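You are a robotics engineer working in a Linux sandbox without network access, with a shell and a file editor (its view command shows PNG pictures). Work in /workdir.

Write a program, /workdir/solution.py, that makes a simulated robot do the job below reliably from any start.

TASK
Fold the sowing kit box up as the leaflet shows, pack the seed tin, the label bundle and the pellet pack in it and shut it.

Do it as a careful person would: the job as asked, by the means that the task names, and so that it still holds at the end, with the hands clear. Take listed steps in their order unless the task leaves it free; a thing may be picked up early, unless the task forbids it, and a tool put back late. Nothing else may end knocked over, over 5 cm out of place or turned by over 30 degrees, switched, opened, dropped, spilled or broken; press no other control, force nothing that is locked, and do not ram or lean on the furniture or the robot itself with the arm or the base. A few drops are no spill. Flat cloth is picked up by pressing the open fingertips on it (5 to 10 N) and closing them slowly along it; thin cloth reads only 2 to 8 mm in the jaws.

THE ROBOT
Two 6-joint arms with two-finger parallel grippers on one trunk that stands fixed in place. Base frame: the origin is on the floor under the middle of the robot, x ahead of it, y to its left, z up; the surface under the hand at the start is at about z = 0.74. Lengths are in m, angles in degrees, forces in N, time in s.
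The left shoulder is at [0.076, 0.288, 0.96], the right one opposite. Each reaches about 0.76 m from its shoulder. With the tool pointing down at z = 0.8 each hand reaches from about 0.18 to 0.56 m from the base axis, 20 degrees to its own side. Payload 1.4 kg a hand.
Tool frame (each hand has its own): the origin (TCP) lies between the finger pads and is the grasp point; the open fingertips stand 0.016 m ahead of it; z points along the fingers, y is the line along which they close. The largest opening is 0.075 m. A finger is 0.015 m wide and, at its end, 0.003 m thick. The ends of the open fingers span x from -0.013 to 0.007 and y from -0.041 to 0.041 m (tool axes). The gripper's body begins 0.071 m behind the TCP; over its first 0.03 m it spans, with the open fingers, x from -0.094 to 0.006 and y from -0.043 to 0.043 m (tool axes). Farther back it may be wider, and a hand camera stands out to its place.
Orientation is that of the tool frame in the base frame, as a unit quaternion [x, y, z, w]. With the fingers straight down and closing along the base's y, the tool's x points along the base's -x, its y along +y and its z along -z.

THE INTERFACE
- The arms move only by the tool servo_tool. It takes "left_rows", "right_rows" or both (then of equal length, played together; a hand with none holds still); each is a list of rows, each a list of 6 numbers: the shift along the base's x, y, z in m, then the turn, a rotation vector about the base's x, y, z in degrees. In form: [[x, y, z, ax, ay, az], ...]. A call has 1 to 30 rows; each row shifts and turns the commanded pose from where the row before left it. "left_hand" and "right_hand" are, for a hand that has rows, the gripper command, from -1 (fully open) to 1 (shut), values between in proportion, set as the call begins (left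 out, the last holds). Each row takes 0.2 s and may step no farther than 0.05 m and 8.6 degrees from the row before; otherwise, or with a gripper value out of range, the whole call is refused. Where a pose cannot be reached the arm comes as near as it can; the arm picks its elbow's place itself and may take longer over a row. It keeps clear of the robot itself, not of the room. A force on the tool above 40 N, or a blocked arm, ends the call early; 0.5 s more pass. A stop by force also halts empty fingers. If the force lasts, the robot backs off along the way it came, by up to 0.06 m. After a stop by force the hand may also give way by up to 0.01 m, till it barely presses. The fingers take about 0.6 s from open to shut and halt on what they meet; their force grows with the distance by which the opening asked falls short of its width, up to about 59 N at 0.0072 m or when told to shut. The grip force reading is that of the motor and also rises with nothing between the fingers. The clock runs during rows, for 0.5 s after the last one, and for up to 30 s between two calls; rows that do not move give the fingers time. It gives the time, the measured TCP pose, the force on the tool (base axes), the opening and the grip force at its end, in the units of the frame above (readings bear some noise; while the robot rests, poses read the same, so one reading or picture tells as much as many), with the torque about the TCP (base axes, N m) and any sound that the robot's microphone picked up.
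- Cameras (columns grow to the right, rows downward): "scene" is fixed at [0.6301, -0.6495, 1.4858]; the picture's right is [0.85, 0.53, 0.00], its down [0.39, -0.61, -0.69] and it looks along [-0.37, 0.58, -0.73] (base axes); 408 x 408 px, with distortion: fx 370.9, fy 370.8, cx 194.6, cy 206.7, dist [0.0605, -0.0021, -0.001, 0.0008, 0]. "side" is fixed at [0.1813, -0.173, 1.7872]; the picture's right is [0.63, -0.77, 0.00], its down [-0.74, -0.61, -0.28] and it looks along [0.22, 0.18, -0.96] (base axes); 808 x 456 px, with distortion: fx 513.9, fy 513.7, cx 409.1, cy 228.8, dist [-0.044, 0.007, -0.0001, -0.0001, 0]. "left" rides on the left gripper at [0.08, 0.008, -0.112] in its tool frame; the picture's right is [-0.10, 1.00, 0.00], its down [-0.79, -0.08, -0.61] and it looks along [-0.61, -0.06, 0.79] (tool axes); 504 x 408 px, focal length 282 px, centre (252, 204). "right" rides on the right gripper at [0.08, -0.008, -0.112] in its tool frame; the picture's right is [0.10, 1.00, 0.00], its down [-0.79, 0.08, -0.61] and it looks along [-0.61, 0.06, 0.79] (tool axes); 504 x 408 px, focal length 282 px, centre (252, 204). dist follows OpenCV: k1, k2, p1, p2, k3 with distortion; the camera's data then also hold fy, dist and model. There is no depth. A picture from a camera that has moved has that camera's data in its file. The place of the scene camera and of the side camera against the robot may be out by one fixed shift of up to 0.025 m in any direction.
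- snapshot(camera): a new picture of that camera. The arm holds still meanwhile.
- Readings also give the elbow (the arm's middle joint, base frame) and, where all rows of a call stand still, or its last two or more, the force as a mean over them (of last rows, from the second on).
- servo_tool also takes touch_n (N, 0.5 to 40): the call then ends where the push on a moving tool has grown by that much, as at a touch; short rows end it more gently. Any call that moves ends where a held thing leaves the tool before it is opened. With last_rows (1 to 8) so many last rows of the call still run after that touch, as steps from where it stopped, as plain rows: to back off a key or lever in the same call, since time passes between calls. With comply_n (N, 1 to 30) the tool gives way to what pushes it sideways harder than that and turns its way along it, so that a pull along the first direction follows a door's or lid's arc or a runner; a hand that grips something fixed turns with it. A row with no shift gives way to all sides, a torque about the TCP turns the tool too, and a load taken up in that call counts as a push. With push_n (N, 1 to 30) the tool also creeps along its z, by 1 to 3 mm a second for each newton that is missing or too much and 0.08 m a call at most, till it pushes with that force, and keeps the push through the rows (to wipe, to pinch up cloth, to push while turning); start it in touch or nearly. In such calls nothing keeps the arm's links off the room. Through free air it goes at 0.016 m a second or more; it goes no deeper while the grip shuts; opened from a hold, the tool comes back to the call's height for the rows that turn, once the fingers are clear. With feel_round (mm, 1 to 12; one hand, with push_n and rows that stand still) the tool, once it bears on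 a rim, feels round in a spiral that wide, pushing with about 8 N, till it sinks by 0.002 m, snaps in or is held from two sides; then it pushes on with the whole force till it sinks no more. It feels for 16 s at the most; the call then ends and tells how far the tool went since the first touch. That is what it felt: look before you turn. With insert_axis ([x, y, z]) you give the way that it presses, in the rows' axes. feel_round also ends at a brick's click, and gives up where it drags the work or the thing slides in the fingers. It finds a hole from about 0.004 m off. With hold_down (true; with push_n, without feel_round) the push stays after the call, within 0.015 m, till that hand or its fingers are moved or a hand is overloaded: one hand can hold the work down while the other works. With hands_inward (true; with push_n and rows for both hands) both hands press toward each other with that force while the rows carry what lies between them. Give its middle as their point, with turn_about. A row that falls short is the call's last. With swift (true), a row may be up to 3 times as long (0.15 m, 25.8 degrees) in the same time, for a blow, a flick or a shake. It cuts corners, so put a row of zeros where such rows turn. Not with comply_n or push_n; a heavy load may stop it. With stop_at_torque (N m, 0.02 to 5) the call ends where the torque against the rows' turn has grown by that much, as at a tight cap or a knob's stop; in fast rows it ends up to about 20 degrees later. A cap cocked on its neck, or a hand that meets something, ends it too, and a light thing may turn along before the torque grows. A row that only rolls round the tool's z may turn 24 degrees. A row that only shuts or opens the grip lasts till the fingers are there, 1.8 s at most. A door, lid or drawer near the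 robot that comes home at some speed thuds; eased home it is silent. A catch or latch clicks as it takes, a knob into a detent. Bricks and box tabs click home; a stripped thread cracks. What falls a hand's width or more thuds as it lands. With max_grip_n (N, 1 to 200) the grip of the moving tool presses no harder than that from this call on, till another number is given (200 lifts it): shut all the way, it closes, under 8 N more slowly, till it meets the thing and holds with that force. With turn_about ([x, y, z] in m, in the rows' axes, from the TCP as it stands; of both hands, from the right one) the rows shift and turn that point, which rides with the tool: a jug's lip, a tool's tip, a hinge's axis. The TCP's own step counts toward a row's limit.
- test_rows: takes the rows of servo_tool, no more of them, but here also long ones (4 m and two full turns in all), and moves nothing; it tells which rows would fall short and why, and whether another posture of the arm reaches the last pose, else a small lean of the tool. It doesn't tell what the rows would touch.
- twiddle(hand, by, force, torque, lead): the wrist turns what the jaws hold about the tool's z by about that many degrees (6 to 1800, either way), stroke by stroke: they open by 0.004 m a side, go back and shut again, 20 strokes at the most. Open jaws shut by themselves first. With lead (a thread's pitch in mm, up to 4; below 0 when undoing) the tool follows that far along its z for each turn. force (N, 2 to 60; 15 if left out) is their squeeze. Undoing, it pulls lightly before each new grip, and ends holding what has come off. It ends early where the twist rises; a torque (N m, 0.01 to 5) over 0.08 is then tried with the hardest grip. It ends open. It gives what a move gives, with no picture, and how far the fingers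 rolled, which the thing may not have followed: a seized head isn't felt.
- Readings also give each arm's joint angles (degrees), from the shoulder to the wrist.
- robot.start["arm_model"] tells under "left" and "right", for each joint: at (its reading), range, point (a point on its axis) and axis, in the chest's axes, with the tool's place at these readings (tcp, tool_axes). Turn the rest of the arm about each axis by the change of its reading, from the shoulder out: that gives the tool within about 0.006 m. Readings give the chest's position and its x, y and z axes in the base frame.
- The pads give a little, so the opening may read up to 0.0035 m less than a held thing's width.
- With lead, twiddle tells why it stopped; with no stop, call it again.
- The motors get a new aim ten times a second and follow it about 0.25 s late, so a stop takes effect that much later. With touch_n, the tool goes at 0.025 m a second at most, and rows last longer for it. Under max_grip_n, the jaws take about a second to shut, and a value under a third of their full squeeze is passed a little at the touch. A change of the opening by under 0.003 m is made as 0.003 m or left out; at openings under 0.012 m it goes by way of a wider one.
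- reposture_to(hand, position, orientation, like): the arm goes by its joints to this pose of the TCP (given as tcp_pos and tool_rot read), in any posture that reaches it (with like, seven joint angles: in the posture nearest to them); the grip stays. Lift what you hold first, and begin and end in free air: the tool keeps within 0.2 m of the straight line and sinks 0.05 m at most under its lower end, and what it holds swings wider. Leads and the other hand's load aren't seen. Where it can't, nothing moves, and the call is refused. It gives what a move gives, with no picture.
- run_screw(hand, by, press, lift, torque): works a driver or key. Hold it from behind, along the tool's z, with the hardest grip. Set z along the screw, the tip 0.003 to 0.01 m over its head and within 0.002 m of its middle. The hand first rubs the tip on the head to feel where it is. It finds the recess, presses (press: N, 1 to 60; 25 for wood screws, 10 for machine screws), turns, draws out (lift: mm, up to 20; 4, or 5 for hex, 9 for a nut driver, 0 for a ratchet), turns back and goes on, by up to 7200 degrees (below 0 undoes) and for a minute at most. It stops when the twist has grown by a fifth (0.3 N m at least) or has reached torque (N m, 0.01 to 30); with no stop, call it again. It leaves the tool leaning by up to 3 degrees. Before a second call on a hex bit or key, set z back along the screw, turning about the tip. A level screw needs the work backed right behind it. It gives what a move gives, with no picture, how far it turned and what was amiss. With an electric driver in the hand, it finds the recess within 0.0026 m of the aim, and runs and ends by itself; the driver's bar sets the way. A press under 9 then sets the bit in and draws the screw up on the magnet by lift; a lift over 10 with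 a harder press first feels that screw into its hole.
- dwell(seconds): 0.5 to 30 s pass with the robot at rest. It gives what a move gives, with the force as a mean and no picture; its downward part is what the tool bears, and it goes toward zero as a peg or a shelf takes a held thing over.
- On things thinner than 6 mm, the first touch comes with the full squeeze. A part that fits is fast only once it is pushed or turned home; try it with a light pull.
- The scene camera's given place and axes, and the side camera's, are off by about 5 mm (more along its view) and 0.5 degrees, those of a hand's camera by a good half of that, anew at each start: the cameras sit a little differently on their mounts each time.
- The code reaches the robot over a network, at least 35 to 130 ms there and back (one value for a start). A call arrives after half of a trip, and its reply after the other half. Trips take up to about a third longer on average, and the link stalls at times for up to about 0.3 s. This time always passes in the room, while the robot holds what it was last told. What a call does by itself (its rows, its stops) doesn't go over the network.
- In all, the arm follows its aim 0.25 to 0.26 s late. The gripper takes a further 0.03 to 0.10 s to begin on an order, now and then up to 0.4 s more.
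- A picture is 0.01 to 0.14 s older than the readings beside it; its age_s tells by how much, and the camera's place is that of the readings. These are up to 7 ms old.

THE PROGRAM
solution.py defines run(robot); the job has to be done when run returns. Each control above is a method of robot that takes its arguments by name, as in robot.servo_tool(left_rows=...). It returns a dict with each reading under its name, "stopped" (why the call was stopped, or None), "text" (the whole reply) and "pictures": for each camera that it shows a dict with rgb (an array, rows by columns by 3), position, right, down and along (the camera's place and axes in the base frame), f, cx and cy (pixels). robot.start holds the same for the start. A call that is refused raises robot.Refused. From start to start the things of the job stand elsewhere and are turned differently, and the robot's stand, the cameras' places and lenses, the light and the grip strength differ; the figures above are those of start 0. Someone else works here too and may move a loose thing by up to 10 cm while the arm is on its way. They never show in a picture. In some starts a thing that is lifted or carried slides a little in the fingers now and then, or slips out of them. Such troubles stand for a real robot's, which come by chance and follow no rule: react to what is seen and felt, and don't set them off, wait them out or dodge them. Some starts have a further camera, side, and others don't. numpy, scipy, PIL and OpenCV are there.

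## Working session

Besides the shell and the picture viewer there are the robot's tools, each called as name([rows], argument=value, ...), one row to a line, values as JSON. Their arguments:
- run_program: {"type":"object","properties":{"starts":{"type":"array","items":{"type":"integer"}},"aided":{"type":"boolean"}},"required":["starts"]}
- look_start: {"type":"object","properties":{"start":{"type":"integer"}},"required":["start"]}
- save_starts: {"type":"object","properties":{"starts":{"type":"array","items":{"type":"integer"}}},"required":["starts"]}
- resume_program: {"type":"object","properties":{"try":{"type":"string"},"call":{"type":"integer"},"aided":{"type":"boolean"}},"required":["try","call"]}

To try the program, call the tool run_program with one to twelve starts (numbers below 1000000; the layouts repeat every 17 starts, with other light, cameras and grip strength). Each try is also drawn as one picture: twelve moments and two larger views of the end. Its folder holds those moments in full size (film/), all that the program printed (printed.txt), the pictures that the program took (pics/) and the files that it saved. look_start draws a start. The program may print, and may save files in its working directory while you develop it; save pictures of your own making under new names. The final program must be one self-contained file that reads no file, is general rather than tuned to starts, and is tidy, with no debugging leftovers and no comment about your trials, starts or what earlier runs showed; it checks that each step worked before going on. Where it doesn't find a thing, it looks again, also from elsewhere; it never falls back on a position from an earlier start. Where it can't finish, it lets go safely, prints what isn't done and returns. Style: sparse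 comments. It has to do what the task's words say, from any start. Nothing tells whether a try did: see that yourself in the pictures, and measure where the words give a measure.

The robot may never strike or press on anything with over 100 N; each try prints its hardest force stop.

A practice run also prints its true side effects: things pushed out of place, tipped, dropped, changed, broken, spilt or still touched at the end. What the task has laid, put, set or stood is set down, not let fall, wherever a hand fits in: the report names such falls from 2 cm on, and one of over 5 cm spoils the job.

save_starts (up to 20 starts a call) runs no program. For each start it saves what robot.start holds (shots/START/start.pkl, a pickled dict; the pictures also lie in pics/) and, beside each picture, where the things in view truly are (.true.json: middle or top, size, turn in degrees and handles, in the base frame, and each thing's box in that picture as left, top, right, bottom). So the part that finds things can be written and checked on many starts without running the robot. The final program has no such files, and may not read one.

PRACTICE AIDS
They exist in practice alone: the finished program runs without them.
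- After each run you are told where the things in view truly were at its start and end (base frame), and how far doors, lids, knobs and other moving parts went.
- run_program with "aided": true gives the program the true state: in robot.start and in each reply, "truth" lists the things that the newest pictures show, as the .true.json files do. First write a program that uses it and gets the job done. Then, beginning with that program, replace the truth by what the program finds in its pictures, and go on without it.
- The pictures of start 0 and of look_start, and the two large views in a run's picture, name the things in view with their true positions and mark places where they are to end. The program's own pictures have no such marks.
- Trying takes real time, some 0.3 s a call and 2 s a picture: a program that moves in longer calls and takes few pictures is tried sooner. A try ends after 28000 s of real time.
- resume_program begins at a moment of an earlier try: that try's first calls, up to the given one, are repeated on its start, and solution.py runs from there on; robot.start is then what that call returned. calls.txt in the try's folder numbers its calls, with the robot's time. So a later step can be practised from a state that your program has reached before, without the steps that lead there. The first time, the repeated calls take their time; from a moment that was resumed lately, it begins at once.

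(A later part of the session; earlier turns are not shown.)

run_program(starts=[0,7,8,13,16,10], aided=true)

```text
start 0: the program ran to its end; ended at 1614 s after 951 calls; force stops 0; side effects: none; picture: runs/077_start0/film.png
truly, at the start (base frame, m): sowing kit box middle [0.406, 0.093, 0.741], turned 16.0 degrees; seed tin middle [0.613, -0.158, 0.75], turned 118.0 degrees; sowing kit box inside top [0.406, 0.094, 0.743], turned 16.0 degrees; label bundle middle [0.431, -0.2, 0.749], turned -17.0 degrees; pellet pack middle [0.342, -0.332, 0.75], turned -178.0 degrees; sowing kit box left side middle [0.305, 0.063, 0.741], turned to -0.0 degrees (shut 90.0, open 0.0); sowing kit box left back ear middle [0.277, 0.159, 0.741], turned to 0.0 degrees (shut 90.0, open 0.0); sowing kit box left front ear middle [0.334, -0.036, 0.741], turned to -0.0 degrees (shut 90.0, open 0.0); sowing kit box back wall middle [0.378, 0.189, 0.741], turned to -0.0 degrees (shut 90.0, open 0.0); sowing kit box front wall middle [0.435, -0.004, 0.741], turned to -0.0 degrees (shut 90.0, open 0.0); sowing kit box wall top middle [0.442, -0.03, 0.741], turned to -0.0 degrees (shut 90.0, open 0.0); sowing kit box inner wall middle [0.45, -0.056, 0.741], turned to 0.0 degrees (shut 90.0, open 0.0); sowing kit box right side middle [0.508, 0.122, 0.741], turned to -0.0 degrees (shut 90.0, open 0.0); sowing kit box left lid wing middle [0.258, 0.257, 0.741], turned to 0.0 degrees (shut 90.0, open 0.0); sowing kit box lid middle [0.351, 0.281, 0.741], turned to 0.0 degrees (shut 90.0, open 0.0); sowing kit box right back ear middle [0.479, 0.218, 0.741], turned to 0.0 degrees (shut 90.0, open 0.0)
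truly, at the end (base frame, m): sowing kit box middle [0.366, -0.118, 0.741], turned -9.0 degrees; seed tin middle [0.326, -0.122, 0.753], turned 78.0 degrees; sowing kit box inside top [0.366, -0.116, 0.743], turned -9.0 degrees; label bundle middle [0.356, -0.071, 0.752], turned -9.0 degrees; sowing kit box wall top middle [0.354, -0.191, 0.79], turned to 77.6 degrees (shut 90.0, open 0.0); sowing kit box front wall middle [0.354, -0.194, 0.766], turned to 89.6 degrees (shut 90.0, open 0.0); sowing kit box right front ear middle [0.406, -0.199, 0.766], turned to 89.6 degrees (shut 90.0, open 0.0); sowing kit box inner wall middle [0.355, -0.187, 0.767], turned to 101.3 degrees (shut 90.0, open 0.0); sowing kit box lid flap middle [0.356, -0.182, 0.763], turned to 84.6 degrees (shut 90.0, open 0.0); sowing kit box left front ear middle [0.303, -0.183, 0.765], turned to 89.6 degrees (shut 90.0, open 0.0); sowing kit box lid middle [0.367, -0.111, 0.786], turned to 95.1 degrees (shut 90.0, open 0.0); sowing kit box right side middle [0.446, -0.131, 0.766], turned to 89.7 degrees (shut 90.0, open 0.0); sowing kit box right lid wing middle [0.442, -0.125, 0.768], turned to 92.7 degrees (shut 90.0, open 0.0); sowing kit box left side middle [0.286, -0.106, 0.766], turned to 90.5 degrees (shut 90.0, open 0.0); sowing kit box left lid wing middle [0.29, -0.101, 0.768], turned to 89.5 degrees (shut 90.0, open 0.0); leaflet middle [0.672, 0.172, 0.873], turned -79.0 degrees
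truly, parts that move: sowing kit box left side turns from 90 (shut) to 0 (open) degrees: -0 at the start, -0 to 160.5 on the way, 90.5 at the end; sowing kit box left back ear turns from 90 (shut) to 0 (open) degrees: 0 at the start, -77.7 to 164.2 on the way, 89.5 at the end; sowing kit box left front ear turns from 90 (shut) to 0 (open) degrees: -0 at the start, -77.7 to 160.5 on the way, 89.6 at the end; sowing kit box back wall turns from 90 (shut) to 0 (open) degrees: -0 at the start, -1.4 to 90.5 on the way, 87.5 at the end; sowing kit box front wall turns from 90 (shut) to 0 (open) degrees: -0 at the start, -4.1 to 90.6 on the way, 89.6 at the end; sowing kit box wall top turns from 90 (shut) to 0 (open) degrees: -0 at the start, -0.7 to 80.7 on the way, 77.6 at the end; sowing kit box inner wall turns from 90 (shut) to 0 (open) degrees: 0 at the start, 0 to 111.3 on the way, 101.3 at the end; sowing kit box right side turns from 90 (shut) to 0 (open) degrees: -0 at the start, -0 to 162.2 on the way, 89.7 at the end

start 7: the program ran to its end; ended at 1504 s after 893 calls; force stops 1, the hardest at 40 N; side effects: none; picture: runs/077_start7/film.png
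truly, at the start (base frame, m): sowing kit box middle [0.413, 0.3, 0.741], turned 27.0 degrees; seed tin middle [0.537, -0.134, 0.75], turned -30.0 degrees; sowing kit box inside top [0.412, 0.302, 0.743], turned 27.0 degrees; label bundle middle [0.623, -0.007, 0.749], turned 121.0 degrees; pellet pack middle [0.453, 0.057, 0.75], turned -16.0 degrees; sowing kit box left side middle [0.319, 0.252, 0.741], turned to -0.0 degrees (shut 90.0, open 0.0); sowing kit box left front ear middle [0.365, 0.161, 0.741], turned to -0.0 degrees (shut 90.0, open 0.0); sowing kit box left back ear middle [0.274, 0.342, 0.741], turned to 0.0 degrees (shut 90.0, open 0.0); sowing kit box front wall middle [0.459, 0.21, 0.741], turned to -0.0 degrees (shut 90.0, open 0.0); sowing kit box wall top middle [0.471, 0.186, 0.741], turned to -0.0 degrees (shut 90.0, open 0.0); sowing kit box back wall middle [0.367, 0.39, 0.741], turned to -0.0 degrees (shut 90.0, open 0.0); sowing kit box inner wall middle [0.483, 0.162, 0.741], turned to 0.0 degrees (shut 90.0, open 0.0); sowing kit box right side middle [0.507, 0.348, 0.741], turned to 0.0 degrees (shut 90.0, open 0.0); sowing kit box left lid wing middle [0.238, 0.435, 0.741], turned to 0.0 degrees (shut 90.0, open 0.0); sowing kit box right front ear middle [0.553, 0.257, 0.741], turned to -0.0 degrees (shut 90.0, open 0.0); sowing kit box lid middle [0.324, 0.475, 0.741], turned to -0.0 degrees (shut 90.0, open 0.0)
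truly, at the end (base frame, m): sowing kit box middle [0.382, -0.131, 0.741], turned -10.0 degrees; seed tin middle [0.457, -0.298, 0.75], turned -78.0 degrees; sowing kit box inside top [0.382, -0.129, 0.743], turned -10.0 degrees; label bundle middle [0.623, -0.007, 0.749], turned 121.0 degrees; pellet pack middle [0.331, -0.3, 0.75], turned 0.0 degrees; sowing kit box lid flap middle [0.424, 0.103, 0.853], turned to 56.6 degrees (shut 90.0, open 0.0); sowing kit box left lid wing middle [0.34, 0.053, 0.806], turned to 101.2 degrees (shut 90.0, open 0.0); sowing kit box lid middle [0.414, 0.048, 0.79], turned to 30.4 degrees (shut 90.0, open 0.0); sowing kit box left side middle [0.301, -0.116, 0.766], turned to 88.6 degrees (shut 90.0, open 0.0); sowing kit box wall top middle [0.369, -0.203, 0.79], turned to 80.6 degrees (shut 90.0, open 0.0); sowing kit box left back ear middle [0.341, -0.042, 0.766], turned to 75.3 degrees (shut 90.0, open 0.0); sowing kit box left front ear middle [0.317, -0.194, 0.766], turned to 89.9 degrees (shut 90.0, open 0.0); sowing kit box right lid wing middle [0.484, 0.027, 0.806], turned to 102.6 degrees (shut 90.0, open 0.0); sowing kit box inner wall middle [0.37, -0.199, 0.767], turned to 98.4 degrees (shut 90.0, open 0.0); sowing kit box front wall middle [0.369, -0.206, 0.766], turned to 89.5 degrees (shut 90.0, open 0.0); sowing kit box right back ear middle [0.45, -0.064, 0.766], turned to 80.2 degrees (shut 90.0, open 0.0)
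truly, parts that move: sowing kit box left side turns from 90 (shut) to 0 (open) degrees: -0 at the start, -0 to 162.7 on the way, 88.6 at the end; sowing kit box left front ear turns from 90 (shut) to 0 (open) degrees: -0 at the start, -78.7 to 161.2 on the way, 89.9 at the end; sowing kit box left back ear turns from 90 (shut) to 0 (open) degrees: 0 at the start, -78.8 to 146.8 on the way, 75.3 at the end; sowing kit box front wall turns from 90 (shut) to 0 (open) degrees: -0 at the start, -2.2 to 90.6 on the way, 89.5 at the end; sowing kit box wall top turns from 90 (shut) to 0 (open) degrees: -0 at the start, -0.9 to 97.8 on the way, 80.6 at the end; sowing kit box back wall turns from 90 (shut) to 0 (open) degrees: -0 at the start, -1.1 to 22.6 on the way, 8.1 at the end; sowing kit box inner wall turns from 90 (shut) to 0 (open) degrees: 0 at the start, 0 to 110.3 on the way, 98.4 at the end; sowing kit box right side turns from 90 (shut) to 0 (open) degrees: 0 at the start, 0 to 160.5 on the way, 89 at the end

start 8: the program ran to its end; ended at 1508 s after 908 calls; force stops 0; side effects: none; picture: runs/077_start8/film.png
truly, at the start (base frame, m): sowing kit box middle [0.313, 0.242, 0.741], turned -22.0 degrees; seed tin middle [0.494, 0.183, 0.75], turned 12.0 degrees; sowing kit box inside top [0.313, 0.244, 0.743], turned -22.0 degrees; label bundle middle [0.395, -0.089, 0.749], turned 75.0 degrees; pellet pack middle [0.293, -0.036, 0.75], turned -24.0 degrees; sowing kit box back wall middle [0.351, 0.336, 0.741], turned to -0.0 degrees (shut 90.0, open 0.0); sowing kit box lid middle [0.387, 0.424, 0.741], turned to 0.0 degrees (shut 90.0, open 0.0); sowing kit box left back ear middle [0.253, 0.375, 0.741], turned to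 0.0 degrees (shut 90.0, open 0.0); sowing kit box right back ear middle [0.448, 0.295, 0.741], turned to 0.0 degrees (shut 90.0, open 0.0); sowing kit box left lid wing middle [0.3, 0.463, 0.741], turned to 0.0 degrees (shut 90.0, open 0.0); sowing kit box right lid wing middle [0.476, 0.391, 0.741], turned to 0.0 degrees (shut 90.0, open 0.0); sowing kit box left side middle [0.215, 0.282, 0.741], turned to -0.0 degrees (shut 90.0, open 0.0); sowing kit box right side middle [0.411, 0.202, 0.741], turned to -0.0 degrees (shut 90.0, open 0.0); sowing kit box lid flap middle [0.421, 0.508, 0.741], turned to 0.0 degrees (shut 90.0, open 0.0); sowing kit box front wall middle [0.275, 0.149, 0.741], turned to -0.0 degrees (shut 90.0, open 0.0); sowing kit box left front ear middle [0.176, 0.187, 0.741], turned to -0.0 degrees (shut 90.0, open 0.0)
truly, at the end (base frame, m): sowing kit box middle [0.353, -0.047, 0.741], turned -7.0 degrees; seed tin middle [0.32, -0.047, 0.753], turned 4.0 degrees; sowing kit box inside top [0.354, -0.045, 0.743], turned -7.0 degrees; label bundle middle [0.386, -0.067, 0.752], turned 83.0 degrees; pellet pack middle [0.516, -0.299, 0.75], turned 0.0 degrees; sowing kit box lid flap middle [0.377, 0.153, 0.89], turned to 60.1 degrees (shut 90.0, open 0.0); sowing kit box lid middle [0.372, 0.117, 0.816], turned to 31.2 degrees (shut 90.0, open 0.0); sowing kit box left lid wing middle [0.299, 0.113, 0.829], turned to 103.0 degrees (shut 90.0, open 0.0); sowing kit box wall top middle [0.345, -0.12, 0.79], turned to 79.8 degrees (shut 90.0, open 0.0); leaflet middle [0.664, 0.347, 0.873], turned -83.0 degrees; sowing kit box right lid wing middle [0.444, 0.097, 0.829], turned to 101.9 degrees (shut 90.0, open 0.0); sowing kit box right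 front ear middle [0.397, -0.126, 0.766], turned to 89.6 degrees (shut 90.0, open 0.0); sowing kit box front wall middle [0.345, -0.123, 0.766], turned to 89.5 degrees (shut 90.0, open 0.0); sowing kit box inner wall middle [0.345, -0.116, 0.767], turned to 99.2 degrees (shut 90.0, open 0.0); sowing kit box left front ear middle [0.292, -0.113, 0.766], turned to 89.9 degrees (shut 90.0, open 0.0); sowing kit box right side middle [0.435, -0.056, 0.766], turned to 89.6 degrees (shut 90.0, open 0.0)
truly, parts that move: sowing kit box back wall turns from 90 (shut) to 0 (open) degrees: -0 at the start, -1.2 to 75.5 on the way, 21.2 at the end; sowing kit box lid turns from 90 (shut) to 0 (open) degrees: 0 at the start, -0.3 to 64.5 on the way, 31.2 at the end; sowing kit box left back ear turns from 90 (shut) to 0 (open) degrees: 0 at the start, -78.4 to 155 on the way, 79.2 at the end; sowing kit box right back ear turns from 90 (shut) to 0 (open) degrees: 0 at the start, -75.1 to 162 on the way, 84.2 at the end; sowing kit box left lid wing turns from 90 (shut) to 0 (open) degrees: 0 at the start, 0 to 172 on the way, 103 at the end; sowing kit box right lid wing turns from 90 (shut) to 0 (open) degrees: 0 at the start, 0 to 172 on the way, 101.9 at the end; sowing kit box left side turns from 90 (shut) to 0 (open) degrees: -0 at the start, -0 to 160.8 on the way, 88.6 at the end; sowing kit box right side turns from 90 (shut) to 0 (open) degrees: -0 at the start, -0 to 161.5 on the way, 89.6 at the end

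start 13: the program ran to its end; ended at 473 s after 237 calls; force stops 1, the hardest at 40 N; side effects: none; picture: runs/077_start13/film.png
truly, at the start (base frame, m): sowing kit box middle [0.459, 0.148, 0.741], turned 18.0 degrees; seed tin middle [0.531, -0.086, 0.75], turned 12.0 degrees; sowing kit box inside top [0.459, 0.15, 0.743], turned 18.0 degrees; label bundle middle [0.753, -0.137, 0.749], turned -131.0 degrees; pellet pack middle [0.559, -0.287, 0.75], turned -12.0 degrees; sowing kit box left side middle [0.359, 0.115, 0.741], turned to 0.0 degrees (shut 90.0, open 0.0); sowing kit box left back ear middle [0.327, 0.21, 0.741], turned to 0.0 degrees (shut 90.0, open 0.0); sowing kit box left front ear middle [0.391, 0.018, 0.741], turned to -0.0 degrees (shut 90.0, open 0.0); sowing kit box back wall middle [0.427, 0.244, 0.741], turned to -0.0 degrees (shut 90.0, open 0.0); sowing kit box left lid wing middle [0.306, 0.307, 0.741], turned to 0.0 degrees (shut 90.0, open 0.0); sowing kit box front wall middle [0.491, 0.053, 0.741], turned to -0.0 degrees (shut 90.0, open 0.0); sowing kit box wall top middle [0.5, 0.027, 0.741], turned to -0.0 degrees (shut 90.0, open 0.0); sowing kit box lid middle [0.397, 0.335, 0.741], turned to -0.0 degrees (shut 90.0, open 0.0); sowing kit box inner wall middle [0.508, 0.001, 0.741], turned to 0.0 degrees (shut 90.0, open 0.0); sowing kit box right side middle [0.559, 0.182, 0.741], turned to -0.0 degrees (shut 90.0, open 0.0); sowing kit box right back ear middle [0.528, 0.277, 0.741], turned to 0.0 degrees (shut 90.0, open 0.0)
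truly, at the end (base frame, m): sowing kit box middle [0.419, -0.05, 0.741], turned 2.0 degrees; seed tin middle [0.435, -0.297, 0.75], turned 6.0 degrees; sowing kit box inside top [0.419, -0.049, 0.743], turned 2.0 degrees; label bundle middle [0.753, -0.137, 0.749], turned -131.0 degrees; pellet pack middle [0.559, -0.287, 0.75], turned -12.0 degrees; sowing kit box left lid wing middle [0.317, 0.146, 0.742], turned to 0.5 degrees (shut 90.0, open 0.0); sowing kit box left back ear middle [0.31, 0.046, 0.742], turned to 0.1 degrees (shut 90.0, open 0.0); sowing kit box lid middle [0.412, 0.146, 0.742], turned to -0.2 degrees (shut 90.0, open 0.0); sowing kit box lid flap middle [0.409, 0.237, 0.742], turned to 0.2 degrees (shut 90.0, open 0.0); sowing kit box back wall middle [0.415, 0.05, 0.742], turned to 0.1 degrees (shut 90.0, open 0.0); sowing kit box left front ear middle [0.317, -0.156, 0.742], turned to 0.2 degrees (shut 90.0, open 0.0); sowing kit box left side middle [0.313, -0.054, 0.742], turned to 0.4 degrees (shut 90.0, open 0.0); sowing kit box right lid wing middle [0.507, 0.152, 0.742], turned to 0.3 degrees (shut 90.0, open 0.0); sowing kit box wall top middle [0.423, -0.178, 0.742], turned to -0.1 degrees (shut 90.0, open 0.0); sowing kit box inner wall middle [0.424, -0.205, 0.742], turned to 0.0 degrees (shut 90.0, open 0.0); sowing kit box front wall middle [0.422, -0.151, 0.742], turned to 0.1 degrees (shut 90.0, open 0.0)
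truly, parts that move: sowing kit box left side turns from 90 (shut) to 0 (open) degrees: 0 at the start, -0.2 to 8.3 on the way, 0.4 at the end; sowing kit box left back ear turns from 90 (shut) to 0 (open) degrees: 0 at the start, 0 to 0.1 on the way, 0.1 at the end; sowing kit box left front ear turns from 90 (shut) to 0 (open) degrees: -0 at the start, -0 to 0.2 on the way, 0.2 at the end; sowing kit box back wall turns from 90 (shut) to 0 (open) degrees: -0 at the start, -0.2 to 0.3 on the way, 0.1 at the end; sowing kit box left lid wing turns from 90 (shut) to 0 (open) degrees: 0 at the start, 0 to 0.5 on the way, 0.5 at the end; sowing kit box front wall turns from 90 (shut) to 0 (open) degrees: -0 at the start, -0 to 0.7 on the way, 0.1 at the end; sowing kit box wall top turns from 90 (shut) to 0 (open) degrees: -0 at the start, -0.1 to -0 on the way, -0.1 at the end; sowing kit box lid turns from 90 (shut) to 0 (open) degrees: -0 at the start, -0.3 to 0.1 on the way, -0.2 at the end

start 16: the program ran to its end; ended at 1467 s after 814 calls; force stops 0; side effects: none; picture: runs/077_start16/film.png
truly, at the start (base frame, m): sowing kit box middle [0.342, 0.128, 0.741], turned 167.0 degrees; seed tin middle [0.546, -0.12, 0.75], turned -90.0 degrees; sowing kit box inside top [0.342, 0.126, 0.743], turned 167.0 degrees; label bundle middle [0.344, -0.275, 0.749], turned 112.0 degrees; pellet pack middle [0.564, -0.232, 0.75], turned 14.0 degrees; sowing kit box right side middle [0.239, 0.152, 0.741], turned to -0.0 degrees (shut 90.0, open 0.0); sowing kit box lid flap middle [0.277, -0.152, 0.741], turned to 0.0 degrees (shut 90.0, open 0.0); sowing kit box left lid wing middle [0.39, -0.088, 0.741], turned to 0.0 degrees (shut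 90.0, open 0.0); sowing kit box back wall middle [0.319, 0.03, 0.741], turned to -0.0 degrees (shut 90.0, open 0.0); sowing kit box right back ear middle [0.217, 0.054, 0.741], turned to 0.0 degrees (shut 90.0, open 0.0); sowing kit box front wall middle [0.365, 0.226, 0.741], turned to -0.0 degrees (shut 90.0, open 0.0); sowing kit box lid middle [0.298, -0.063, 0.741], turned to 0.0 degrees (shut 90.0, open 0.0); sowing kit box left side middle [0.445, 0.104, 0.741], turned to -0.0 degrees (shut 90.0, open 0.0); sowing kit box right front ear middle [0.263, 0.252, 0.741], turned to -0.0 degrees (shut 90.0, open 0.0); sowing kit box wall top middle [0.371, 0.253, 0.741], turned to -0.0 degrees (shut 90.0, open 0.0); sowing kit box left back ear middle [0.422, 0.007, 0.741], turned to 0.0 degrees (shut 90.0, open 0.0)
truly, at the end (base frame, m): sowing kit box middle [0.387, 0.064, 0.741], turned -176.0 degrees; seed tin middle [0.455, -0.34, 0.75], turned -116.0 degrees; sowing kit box inside top [0.388, 0.063, 0.743], turned -176.0 degrees; label bundle middle [0.345, -0.319, 0.749], turned -180.0 degrees; pellet pack middle [0.354, -0.397, 0.75], turned 0.0 degrees; sowing kit box lid flap middle [0.401, -0.106, 0.914], turned to 59.0 degrees (shut 90.0, open 0.0); sowing kit box wall top middle [0.382, 0.138, 0.79], turned to 79.8 degrees (shut 90.0, open 0.0); sowing kit box front wall middle [0.382, 0.141, 0.766], turned to 89.5 degrees (shut 90.0, open 0.0); sowing kit box lid middle [0.399, -0.083, 0.834], turned to 26.0 degrees (shut 90.0, open 0.0); sowing kit box inner wall middle [0.382, 0.134, 0.767], turned to 99.2 degrees (shut 90.0, open 0.0); sowing kit box right lid wing middle [0.325, -0.075, 0.845], turned to 102.5 degrees (shut 90.0, open 0.0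); sowing kit box right front ear middle [0.33, 0.133, 0.766], turned to 89.6 degrees (shut 90.0, open 0.0); sowing kit box left lid wing middle [0.47, -0.063, 0.845], turned to 103.1 degrees (shut 90.0, open 0.0); sowing kit box right side middle [0.306, 0.058, 0.766], turned to 90.0 degrees (shut 90.0, open 0.0); sowing kit box left side middle [0.469, 0.071, 0.766], turned to 88.6 degrees (shut 90.0, open 0.0); sowing kit box back wall middle [0.395, -0.031, 0.756], turned to 36.7 degrees (shut 90.0, open 0.0)
truly, parts that move: sowing kit box right side turns from 90 (shut) to 0 (open) degrees: -0 at the start, -0 to 162.5 on the way, 90 at the end; sowing kit box lid flap turns from 90 (shut) to 0 (open) degrees: 0 at the start, 0 to 118.8 on the way, 59 at the end; sowing kit box left lid wing turns from 90 (shut) to 0 (open) degrees: 0 at the start, 0 to 172 on the way, 103.1 at the end; sowing kit box back wall turns from 90 (shut) to 0 (open) degrees: -0 at the start, -1.3 to 90.5 on the way, 36.7 at the end; sowing kit box right back ear turns from 90 (shut) to 0 (open) degrees: 0 at the start, -78.7 to 161.8 on the way, 88.5 at the end; sowing kit box front wall turns from 90 (shut) to 0 (open) degrees: -0 at the start, -8.9 to 90.6 on the way, 89.5 at the end; sowing kit box lid turns from 90 (shut) to 0 (open) degrees: 0 at the start, -0.3 to 64.9 on the way, 26 at the end; sowing kit box left side turns from 90 (shut) to 0 (open) degrees: -0 at the start, -0 to 160.4 on the way, 88.6 at the end

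start 10: the program ran to its end; ended at 424 s after 194 calls; force stops 0; side effects: none; picture: runs/077_start10/film.png
truly, at the start (base frame, m): sowing kit box middle [0.456, 0.175, 0.741], turned 2.0 degrees; seed tin middle [0.634, -0.216, 0.75], turned -161.0 degrees; sowing kit box inside top [0.456, 0.177, 0.743], turned 2.0 degrees; label bundle middle [0.637, 0.006, 0.749], turned 128.0 degrees; pellet pack middle [0.499, -0.116, 0.75], turned -159.0 degrees; sowing kit box left side middle [0.351, 0.17, 0.741], turned to -0.0 degrees (shut 90.0, open 0.0); sowing kit box left back ear middle [0.346, 0.27, 0.741], turned to 0.0 degrees (shut 90.0, open 0.0); sowing kit box left front ear middle [0.355, 0.068, 0.741], turned to -0.0 degrees (shut 90.0, open 0.0); sowing kit box back wall middle [0.452, 0.275, 0.741], turned to -0.0 degrees (shut 90.0, open 0.0); sowing kit box left lid wing middle [0.352, 0.37, 0.741], turned to 0.0 degrees (shut 90.0, open 0.0); sowing kit box front wall middle [0.46, 0.074, 0.741], turned to -0.0 degrees (shut 90.0, open 0.0); sowing kit box wall top middle [0.462, 0.047, 0.741], turned to -0.0 degrees (shut 90.0, open 0.0); sowing kit box lid middle [0.448, 0.371, 0.741], turned to 0.0 degrees (shut 90.0, open 0.0); sowing kit box inner wall middle [0.463, 0.02, 0.741], turned to 0.0 degrees (shut 90.0, open 0.0); sowing kit box right side middle [0.562, 0.179, 0.741], turned to -0.0 degrees (shut 90.0, open 0.0); sowing kit box right back ear middle [0.557, 0.279, 0.741], turned to 0.0 degrees (shut 90.0, open 0.0)
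truly, at the end (base frame, m): sowing kit box middle [0.42, -0.053, 0.741], turned 3.0 degrees; seed tin middle [0.634, -0.216, 0.75], turned -161.0 degrees; sowing kit box inside top [0.42, -0.051, 0.743], turned 3.0 degrees; label bundle middle [0.637, 0.006, 0.749], turned 128.0 degrees; pellet pack middle [0.454, -0.297, 0.75], turned 180.0 degrees; sowing kit box left lid wing middle [0.314, 0.14, 0.742], turned to 0.3 degrees (shut 90.0, open 0.0); sowing kit box left back ear middle [0.309, 0.041, 0.742], turned to 0.1 degrees (shut 90.0, open 0.0); sowing kit box lid middle [0.409, 0.143, 0.742], turned to -0.1 degrees (shut 90.0, open 0.0); sowing kit box left front ear middle [0.321, -0.161, 0.742], turned to 0.2 degrees (shut 90.0, open 0.0); sowing kit box back wall middle [0.414, 0.047, 0.742], turned to 0.1 degrees (shut 90.0, open 0.0); sowing kit box lid flap middle [0.404, 0.234, 0.742], turned to 0.2 degrees (shut 90.0, open 0.0); sowing kit box left side middle [0.315, -0.059, 0.742], turned to 0.1 degrees (shut 90.0, open 0.0); sowing kit box wall top middle [0.428, -0.181, 0.742], turned to -0.1 degrees (shut 90.0, open 0.0); sowing kit box front wall middle [0.426, -0.154, 0.742], turned to 0.3 degrees (shut 90.0, open 0.0); sowing kit box inner wall middle [0.429, -0.208, 0.742], turned to 0.1 degrees (shut 90.0, open 0.0); sowing kit box right lid wing middle [0.504, 0.151, 0.742], turned to 0.4 degrees (shut 90.0, open 0.0)
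truly, parts that move: sowing kit box left side turns from 90 (shut) to 0 (open) degrees: -0 at the start, -0.2 to 10.3 on the way, 0.1 at the end; sowing kit box left back ear turns from 90 (shut) to 0 (open) degrees: 0 at the start, 0 to 0.1 on the way, 0.1 at the end; sowing kit box left front ear turns from 90 (shut) to 0 (open) degrees: -0 at the start, -0 to 0.2 on the way, 0.2 at the end; sowing kit box back wall turns from 90 (shut) to 0 (open) degrees: -0 at the start, -0.2 to 0.2 on the way, 0.1 at the end; sowing kit box left lid wing turns from 90 (shut) to 0 (open) degrees: 0 at the start, 0 to 0.4 on the way, 0.3 at the end; sowing kit box front wall turns from 90 (shut) to 0 (open) degrees: -0 at the start, -0 to 0.3 on the way, 0.3 at the end; sowing kit box wall top turns from 90 (shut) to 0 (open) degrees: -0 at the start, -0.1 to -0 on the way, -0.1 at the end; sowing kit box lid turns from 90 (shut) to 0 (open) degrees: 0 at the start, -0.2 to 0.1 on the way, -0.1 at the end
```

```bash
cd /workdir; for d in runs/077_*; do echo "== $d"; grep -E '^(STEP|TROUBLE|REACH|FAILED|CRASH|DONE|STOPPED)|click' $d/out.txt | sed -E 's/^STEP //; s/^#[0-9]+ .*heard:/heard/; s/ the / /; s/ 1$//' | cut -c1-110 | tr '\n' ';'; echo; done
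```

```text
== runs/077_start0
put label bundle aside;slide box within reach;slide box within reach 2;measure blank;lift left side;lift right side;fold left side up;fold right side up;lift inner wall;turn left front ear in;turn right front ear in;turn left back ear in;turn right back ear in;fold front wall up;push left side upright;push right side upright;roll front wall over the ears;heard click, click;lift left lid wing;lift right lid wing;lift lid flap;fold left lid wing in;slide box within reach 3;fold left lid wing in 2;fold right lid wing in;fold lid flap in;lift lid;fold back wall up;fold back wall up 2;fold back wall up 3;pack seed tin;pack label bundle;pack pellet pack;TROUBLE pellet pack is not in the jaws;pack pellet pack 2;shut lid;shut lid 2;DONE;
== runs/077_start10
put pellet pack aside;slide box within reach;slide box within reach 2;measure blank;lift right side;fold left side up;fold left side up 2;fold left side up 3;STOPPED;
== runs/077_start13
put seed tin aside;slide box within reach;slide box within reach 2;measure blank;lift right side;TROUBLE stopped in row 5 (right hand): force on the tool passed its limit at 40 N (the readings are from after;lift right side 2;lift right side 3;fold left side up;fold left side up 2;fold left side up 3;STOPPED;
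== runs/077_start16
put seed tin aside;put label bundle aside;put pellet pack aside;slide box within reach;slide box within reach 2;measure blank;lift left side;lift right side;fold left side up;fold right side up;lift inner wall;find seed tin;find seed tin 2;turn left front ear in;turn right front ear in;turn right front ear in 2;turn left back ear in;turn right back ear in;fold front wall up;push left side upright;push right side upright;roll front wall over the ears;heard click, click;slide box within reach 3;lift left lid wing;lift right lid wing;lift lid flap;fold left lid wing in;fold left lid wing in 2;fold right lid wing in;fold lid flap in;lift lid;fold back wall up;pack seed tin;REACH no way to carry seed tin;FAILED pack seed tin no way to slide the box;
== runs/077_start7
put seed tin aside;put pellet pack aside;slide box within reach;slide box within reach 2;slide box within reach 3;slide box within reach 4;measure blank;lift left side;lift right side;fold left side up;fold right side up;lift inner wall;turn left front ear in;turn right front ear in;turn left back ear in;turn right back ear in;fold front wall up;push left side upright;push right side upright;roll front wall over the ears;heard click, click;lift left lid wing;lift right lid wing;lift right lid wing 2;lift right lid wing 3;lift lid flap;fold left lid wing in;fold right lid wing in;TROUBLE an arm fell short of its way;fold right lid wing in 2;TROUBLE an arm fell short of its way;fold right lid wing in 3;fold lid flap in;lift lid;fold back wall up;TROUBLE stopped in row 2 (left hand): force on the tool passed its limit at 40 N (the readings are from after ;fold back wall up 2;fold back wall up 3;STOPPED;
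== runs/077_start8
find pellet pack;put seed tin aside;put label bundle aside;put pellet pack aside;slide box within reach;slide box within reach 2;slide box within reach 3;measure blank;lift left side;lift right side;fold left side up;fold right side up;lift inner wall;turn left front ear in;turn right front ear in;turn left back ear in;turn right back ear in;fold front wall up;push left side upright;push right side upright;roll front wall over the ears;heard click, click;lift left lid wing;lift right lid wing;lift lid flap;fold left lid wing in;fold right lid wing in;fold lid flap in;lift lid;fold back wall up;fold back wall up 2;pack seed tin;pack label bundle;pack pellet pack;REACH no place in box for the pellet pack;FAILED pack pellet pack no way to slide the box;
```

```bash
cd /workdir && ls && wc -l src/*.py dev/*.py && ls runs | tail -20
```

```text
__pycache__
dev
mk
o
oe
of
pics
rl
runs
shots
solution.py
src
ss
start0
tr.py
   180 src/a_kin.py
   176 src/b_box.py
   135 src/c_arms.py
   387 src/d_eyes.py
   126 src/e_job.py
   416 src/f_two.py
   186 src/g_lid.py
   173 src/h_items.py
    89 src/i_look.py
   131 src/j_main.py
    23 dev/c1.py
    34 dev/c2.py
    36 dev/c3.py
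    20 dev/c4.py
    44 dev/c5.py
    35 dev/c6.py
    10 dev/c7.py
    16 dev/c8.py
    28 dev/col.py
    67 dev/dry.py
    16 dev/e1.py
    25 dev/e2.py
    25 dev/e3.py
    30 dev/e4.py
    30 dev/e5.py
    27 dev/e6.py
    40 dev/feas.py
    28 dev/fit0.py
    70 dev/fit1.py
    38 dev/fit2.py
    19 dev/fr.py
    29 dev/geo.py
    17 dev/hs.py
     6 dev/jl.py
    24 dev/kin.py
    15 dev/kin0.py
    10 dev/l1.py
    20 dev/l2.py
    11 dev/lf.py
   146 dev/lib0.py
    14 dev/mont.py
   225 dev/old_pincer.py
   259 dev/old_two.py
    18 dev/p1.py
    41 dev/plan.py
    30 dev/rec.py
   148 dev/shim.py
    96 dev/shim_old.py
    10 dev/slot.py
     6 dev/sub.py
     6 dev/t1.py
     9 dev/t10.py
     7 dev/t11.py
    32 dev/t12.py
    41 dev/t13.py
    20 dev/t14.py
    22 dev/t15.py
    16 dev/t2.py
    22 dev/t3.py
    16 dev/t4.py
    13 dev/t5.py
    10 dev/t6.py
    25 dev/t7.py
    27 dev/t8.py
    11 dev/t9.py
    15 dev/top.py
    36 dev/v0.py
    16 dev/v1.py
  4129 total
064_start6
064_start8
065_start0
066_start4
067_start0
068_start0
069_start0
070_start0
071_start4
072_start4
073_start0
074_start4
075_start0
076_start4
077_start0
077_start10
077_start13
077_start16
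077_start7
077_start8
```

```bash
cd /workdir && cat src/e_job.py src/j_main.py
```

```text
PARK = {'left': vec(15, 0, 100, 60, 0, 0), 'right': vec(-15, 0, 100, 60, 0, 0)}
FRONT = ['front wall', 'wall top', 'inner wall']
NOSE = vec(0.0015, 0, TIP)
CORNERS = np.array([NOSE + (x, y, 0) for x in (-0.0055, 0.0055) for y in (-0.003, 0.003)])
GRASP = vec(0, 0, 0.012)
GRIP = 18
SLIP = 0.26
INSIDE = [(0, 0.04), (0.03, 0.04), (-0.03, 0.04), (0, 0.025), (0, 0.055)]
FLOOR = [(0, -0.015), (0, -0.03), (0, 0), (0.02, -0.02), (-0.02, -0.02)]
DRAG_SPOTS = [('base', (0, 0)), ('lid', (0, 0.2)), ('front wall', (0, -0.1)), ('inner wall', (0, -0.155)), ('lid', (0, 0.25)),
              ('back wall', (0, 0.1)), ('lid', (0.05, 0.2)), ('lid', (-0.05, 0.2)), ('base', (0.04, -0.02)), ('base', (-0.04, -0.02))]
PLACES = {'seed tin': (-0.034, 0, 0), 'label bundle': (0, 0.047, 0), 'pellet pack': (0.03, -0.004, 90)}


def astride(out, roll, lean, flip):
    """Tool axes with the jaws across a crease: rolled about it and leant along it."""
    along = np.cross(out, EZ)
    z = -EZ * cosd(lean) + along * sind(lean)
    return rot(along, roll) @ np.c_[np.cross(flip * out, z), flip * out, z]


def leaning(azimuth, tilt, spin):
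    """Tool axes with the fingers down and the hand leant toward an azimuth."""
    return rot(EZ, azimuth) @ rot(EY, tilt) @ rot(EZ, spin - azimuth) @ DOWN


def upright_axes():
    R = leaning(*grid(range(0, 360, 45), (0, 15, 30, 42), range(0, 360, 30)))
    return R[np.unique(np.round(R.reshape(-1, 9), 3) + 0.0, axis=0, return_index=True)[1]]


UPRIGHT = upright_axes()
LOWEST = CORNERS[np.argmin(UPRIGHT[:, 2] @ CORNERS.T, axis=1)]


def low_corner(R):
    return 0.0015 + np.clip(-R[2, 0] * 0.05, -0.0055, 0.0055)


def moved(hand, q, shift):
    """Joint angles with the tool shifted, or raised at the shoulder where that is out of reach."""
    p, R = fk(hand, q)
    there, margin = ik(hand, p + shift, R)
    return there if margin > 1 else np.clip(q + vec(0, -150, 0, 0, 0, 0) * shift[2], *LIMITS.T)


def worth(room):
    """The first millimetres of room count most, and with none it cannot be done."""
    return np.where(room > 0, 20 * np.tanh(np.maximum(room, 0) / 9), -np.inf)


class Job:
    def __init__(self, robot):
        self.arms = Arms(robot)
        self.eyes = Eyes(self.arms)
        self.box = Box(0.4, 0.15, 0)
        self.leaflet = Leaflet(vec(0.53, -0.15, TABLE), vec(0.53, 0.6, TABLE))
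        self.table, self.home, self.items = None, None, {}
        self.holder, self.held_at, self.taken = None, None, None
        self.tries, self.calibrated, self.doing = collections.Counter(), False, 'find the box'
        self.slides, self.attempt, self.dice, self.righted = 0, 1, np.random.default_rng(0), set()

    def rooms(self, hand, q, width, slabs=(), tip=0.012):
        """How much room each posture leaves to the trunk, the table, the leaflet and the things, in steps of 2 mm."""
        p, R = fk(hand, q)
        spheres = arm_spheres(hand, q, width)
        gap = np.minimum(trunk_gap(spheres), (spheres[..., 18:, 2] - spheres[..., 18:, 3]).min(-1) - TABLE)
        shape = hand_points(hand, round(width, 3))
        shape = shape[shape[:, 2] < TIP - tip]
        points = p[..., None, :] + shape @ np.swapaxes(R, -1, -2)
        gap = np.minimum(gap, ((points[..., 2] - TABLE) / np.clip((TIP - shape[:, 2]) / 0.1, 0.12, 1)).min(-1))
        gap = np.minimum(gap, self.leaflet.gap(spheres))
        slabs = list(slabs) + [item.slab() for name, item in self.items.items() if name != self.taken]
        return 500 * np.minimum(gap, 3 * (slab_gap(points, slabs) - 0.002))

    def room(self, hand, q, width, slabs=(), other=None, tip=0.012):
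        other = self.arms.spheres(OTHER[hand]) if other is None else other
        return min(self.rooms(hand, q, width, slabs, tip).min(), 500 * sphere_gap(arm_spheres(hand, q, width), other).min())

    def whim(self):
        """A cost that makes a new try go about it in another way."""
        return self.dice.uniform(0, 4 * min(self.attempt - 1, 3))

    def choose(self, options, what):
        """The option with most room. Each is (cost, hand, joints, margin, keywords for room, result)."""
        best, result = -np.inf, None
        options = [(cost + self.whim(), *rest) for cost, *rest in options]
        for cost, hand, q, margin, keywords, value in sorted(options, key=lambda o: o[0] - min(o[3], 20)):
            if min(margin, 20) - cost <= best or margin < 2:
                continue
            room = min(margin, 20, self.room(hand, q, **keywords))
            if room > 0 and room - cost > best:
                best, result = room - cost, value
        if result is None:
            raise OutOfReach(f'no way to reach {what}')
        return result

    def travel(self, hand, goal, width=None, rest=0):
        """Through free air to the joint angles of the goal."""
        arms = self.arms
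        start = arms.aimed(hand)
        opening = max(arms.width(hand), width or 0)

        aside = 0.07 * SIDE[hand] * EY
        vias = [[], [PARK[hand]]] + [[moved(hand, goal, aside + (x, 0, 0.03))] for x in (0, -0.05, 0.05)]
        best = None
        for height, via in itertools.product((0, 0.04, 0.08, 0.14), vias):
            knots = [start, moved(hand, start, height * EZ), *via, moved(hand, goal, height * EZ), goal]
            path = np.vstack([np.linspace(a, b, int(np.abs(b - a).max() / 5) + 2)[1:] for a, b in zip(knots, knots[1:])])
            room = min(self.room(hand, path, opening, self.box.slabs(), tip=-0.1), 12)
            if best is None or room - 0.03 * len(path) > best[0]:
                best = room - 0.03 * len(path), path, room
            if room == 12:
                break
        ends = self.room(hand, vec(start, goal), opening, self.box.slabs(), tip=-0.1)
        if best[2] < min(ends, 0) - 1:
            raise Trouble(f'no free way for the {hand} hand')
        arms.move(hand, np.vstack([best[1]] + [goal] * rest), width, step=0.045, turn=8, max_grip_n=200)

    def park(self, hand):
        if np.abs(self.arms.aimed(hand) - PARK[hand]).max() > 3:
            self.travel(hand, PARK[hand])
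        if self.arms.adrift[hand]:
            self.arms.rehome(hand, PARK[hand])

    def go_home(self):
        flat = [n for n in self.box.flat() if n != 'wall top']
        spots = [s for n, s in DRAG_SPOTS if n in flat and self.on_table(vec(self.box.world(vec(*s, 0)), self.home.world(vec(*s, 0)))).min() > 0.012]
        self.shift(self.home, spots)

    def astray(self):
        return max(abs(self.box.x - self.home.x) / 0.008, abs(self.box.y - self.home.y) / 0.018, abs(wrap(self.box.yaw - self.home.yaw)) / 3.5)

    def steps(self):
        """What is still to do, in order: what it is called, the action, the creases it changes and those it may stir."""
        a, do = self.box.angles, functools.partial
        sides = [('left', -1), ('right', 1)]
        walls = ['left side', 'right side']
        rolled = a['front wall'] > 80 and a['wall top'] + a['inner wall'] > 160
        if a['back wall'] + a['lid'] > 170:
            return
        for name in SIZES:
            if name not in self.items:
                yield f'find the {name}', do(self.search, name), None, None
        for name in SIZES:
            if not self.packed(name) and a['lid'] < 8 and self.in_the_way(self.items[name]):
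                yield f'put the {name} aside', do(self.put_aside, name), [], []
        if self.astray() > (3 if self.calibrated else 1) * max(self.slides - 2, 1) and a['lid'] < 8:
            yield 'slide the box within reach', self.go_home, [], []
        if not self.calibrated:
            yield 'measure the blank', self.calibrate, None, None
        if not rolled:
            for name in walls:
                if a[name] < 11 and self.overhang(name) < 0.012:
                    yield f'lift the {name}', do(self.lift_edge, name, [0, 0.03, -0.03]), [name], []
            for word, s in sides:
                name, holds = f'{word} side', [(s * x, y) for y in (0.03, -0.03, 0.06, -0.06, 0.1, -0.1) for x in (-0.01, -0.04)]
                if a[name] < (40 if max(a[f'{word} front ear'], a[f'{word} back ear']) > 30 else 86 if self.tries[f'fold the {name} up'] < 3 else 65):
                    yield f'fold the {name} up', do(self.fold_over, name, 168, [0, 0.03, -0.03], holds, 12), family(name), []
            if a['wall top'] + a['inner wall'] < 11:
                yield 'lift the inner wall', do(self.lift_edge, 'inner wall', [0, 0.02, -0.02]), ['inner wall'], FRONT[:1]
            for end, holds in (('front', [(0, 0.06), (0, 0.1), (0, 0.15), (0, 0.2)]), ('back', [(0, -0.1), (0, -0.15)])):
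                for word, _ in sides:
                    name = f'{word} {end} ear'
                    if a[name] < 62:
                        yield f'turn the {name} in', do(self.fold_ear, name, 155, holds), [name], [f'{word} side']
            down = a['front wall'] < 30 and a['wall top'] + a['inner wall'] < 75
            for name in walls:
                if name not in self.righted and (a[name] < 78 or not down):
                    yield f'push the {name} upright', do(self.right_side, name, INSIDE + [(0, 0.1), (0, 0.15)]), [], family(name)
            if down:
                yield 'fold the front wall up', do(self.raise_front, INSIDE), ['front wall', 'inner wall'], walls
            yield 'roll the front wall over the ears', do(self.roll_front, INSIDE), FRONT, walls
        if self.arms.clicks < 2 and self.tries['click the tabs home'] < 4:
            yield 'click the tabs home', self.seat_front, FRONT, []
        if a['back wall'] + a['lid'] < 12:
            for word, s in sides:
                name = f'{word} lid wing'
                if a[name] < 11 and self.overhang(name) < 0.012:
                    yield f'lift the {name}', do(self.lift_edge, name, [-s * 0.013, s * 0.012]), [name], []
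            if a['lid flap'] < 11:
                yield 'lift the lid flap', do(self.lift_edge, 'lid flap', [0, 0.02, -0.02]), ['lid flap'], []
            for word, s in sides:
                name, holds = f'{word} lid wing', [(s * x, y) for y in (0.135, 0.16, 0.11) for x in (-0.06, -0.035, 0)]
                if a[name] < 90:
                    yield f'fold the {name} in', do(self.fold_over, name, 176, [-s * 0.013, s * 0.012], holds), [name], []
            if a['lid flap'] < 45:
                yield 'fold the lid flap in', do(self.fold_over, 'lid flap', 120, [0, 0.03, -0.03], [(0, 0.14), (0, 0.16), (0, 0.11)]), ['lid flap'], []
            yield 'lift the lid', do(self.lift_lid, FLOOR), ['back wall', 'lid'], ['lid flap']
        if a['back wall'] < 22:
            yield 'fold the back wall up', do(self.raise_back, FLOOR), ['back wall', 'lid'], ['lid flap']
        for name in SIZES:
            if not self.packed(name):
                yield f'pack the {name}', do(self.pack, name), [], ['base']
        yield 'shut the lid', self.shut_lid, ['back wall', 'lid'], ['lid flap']

    def recover(self):
        """Lets go of whatever the hands hold and takes them up out of the way."""
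        arms = self.arms
        arms.fleeing, self.holder = True, None
        for hand in HANDS:
            with contextlib.suppress(Trouble):
                q = arms.joints(hand)
                p, R = fk(hand, q)
                arms.move(hand, q, step=0.02)
                if arms.reading[hand + '_grip_force'] > 4 and arms.width(hand) > 0.002:
                    if self.taken and p[2] > TABLE + 0.02:
                        with contextlib.suppress(Trouble):
                            arms.move(hand, moved(hand, q, (TABLE + 0.012 - p[2]) * EZ), step=0.005, touch_n=6)
                        q = arms.joints(hand)
                    arms.jaws(hand, min(arms.width(hand) + (0.012 if self.taken else 0.045), WIDE))
                if p[2] < TABLE + 0.12:
                    back = moved(hand, q, -0.05 * R[:, 2])
                    arms.move(hand, [back, moved(hand, back, 0.05 * EZ)], step=0.015)
        for hand in HANDS:
            with contextlib.suppress(Trouble):
                self.park(hand)
        arms.fleeing = False

    def work(self):
        self.survey()
        tries = self.tries
        while step := next(self.steps(), None):
            self.doing, action, changed, loose = step
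            tries[self.doing] += 1
            self.slides = self.slides + 1 if action == self.go_home else 0
            if tries[self.doing] > (30 if self.slides else 10):
                raise Trouble('every try failed')
            self.attempt = 1 if self.slides else tries[self.doing]
            say('STEP', self.doing, tries[self.doing])
            try:
                action()
            except OutOfReach as trouble:
                say('REACH', trouble)
                if self.astray() < 1:
                    self.home = self.homes()[tries[self.doing] % 5]
                self.go_home()
                changed, loose = [], []
            except Trouble as trouble:
                say('TROUBLE', trouble)
                self.recover()
            self.attempt = 1
            if changed is not None:
                self.look(changed, [n for n in loose if n != 'base'])
        for hand in HANDS:
            self.park(hand)


def run(robot):
    job = Job(robot)
    try:
        job.work()
    except Trouble as trouble:
        job.recover()
        print(f'Not done: could not {job.doing} ({trouble}), nor what follows it.')
```

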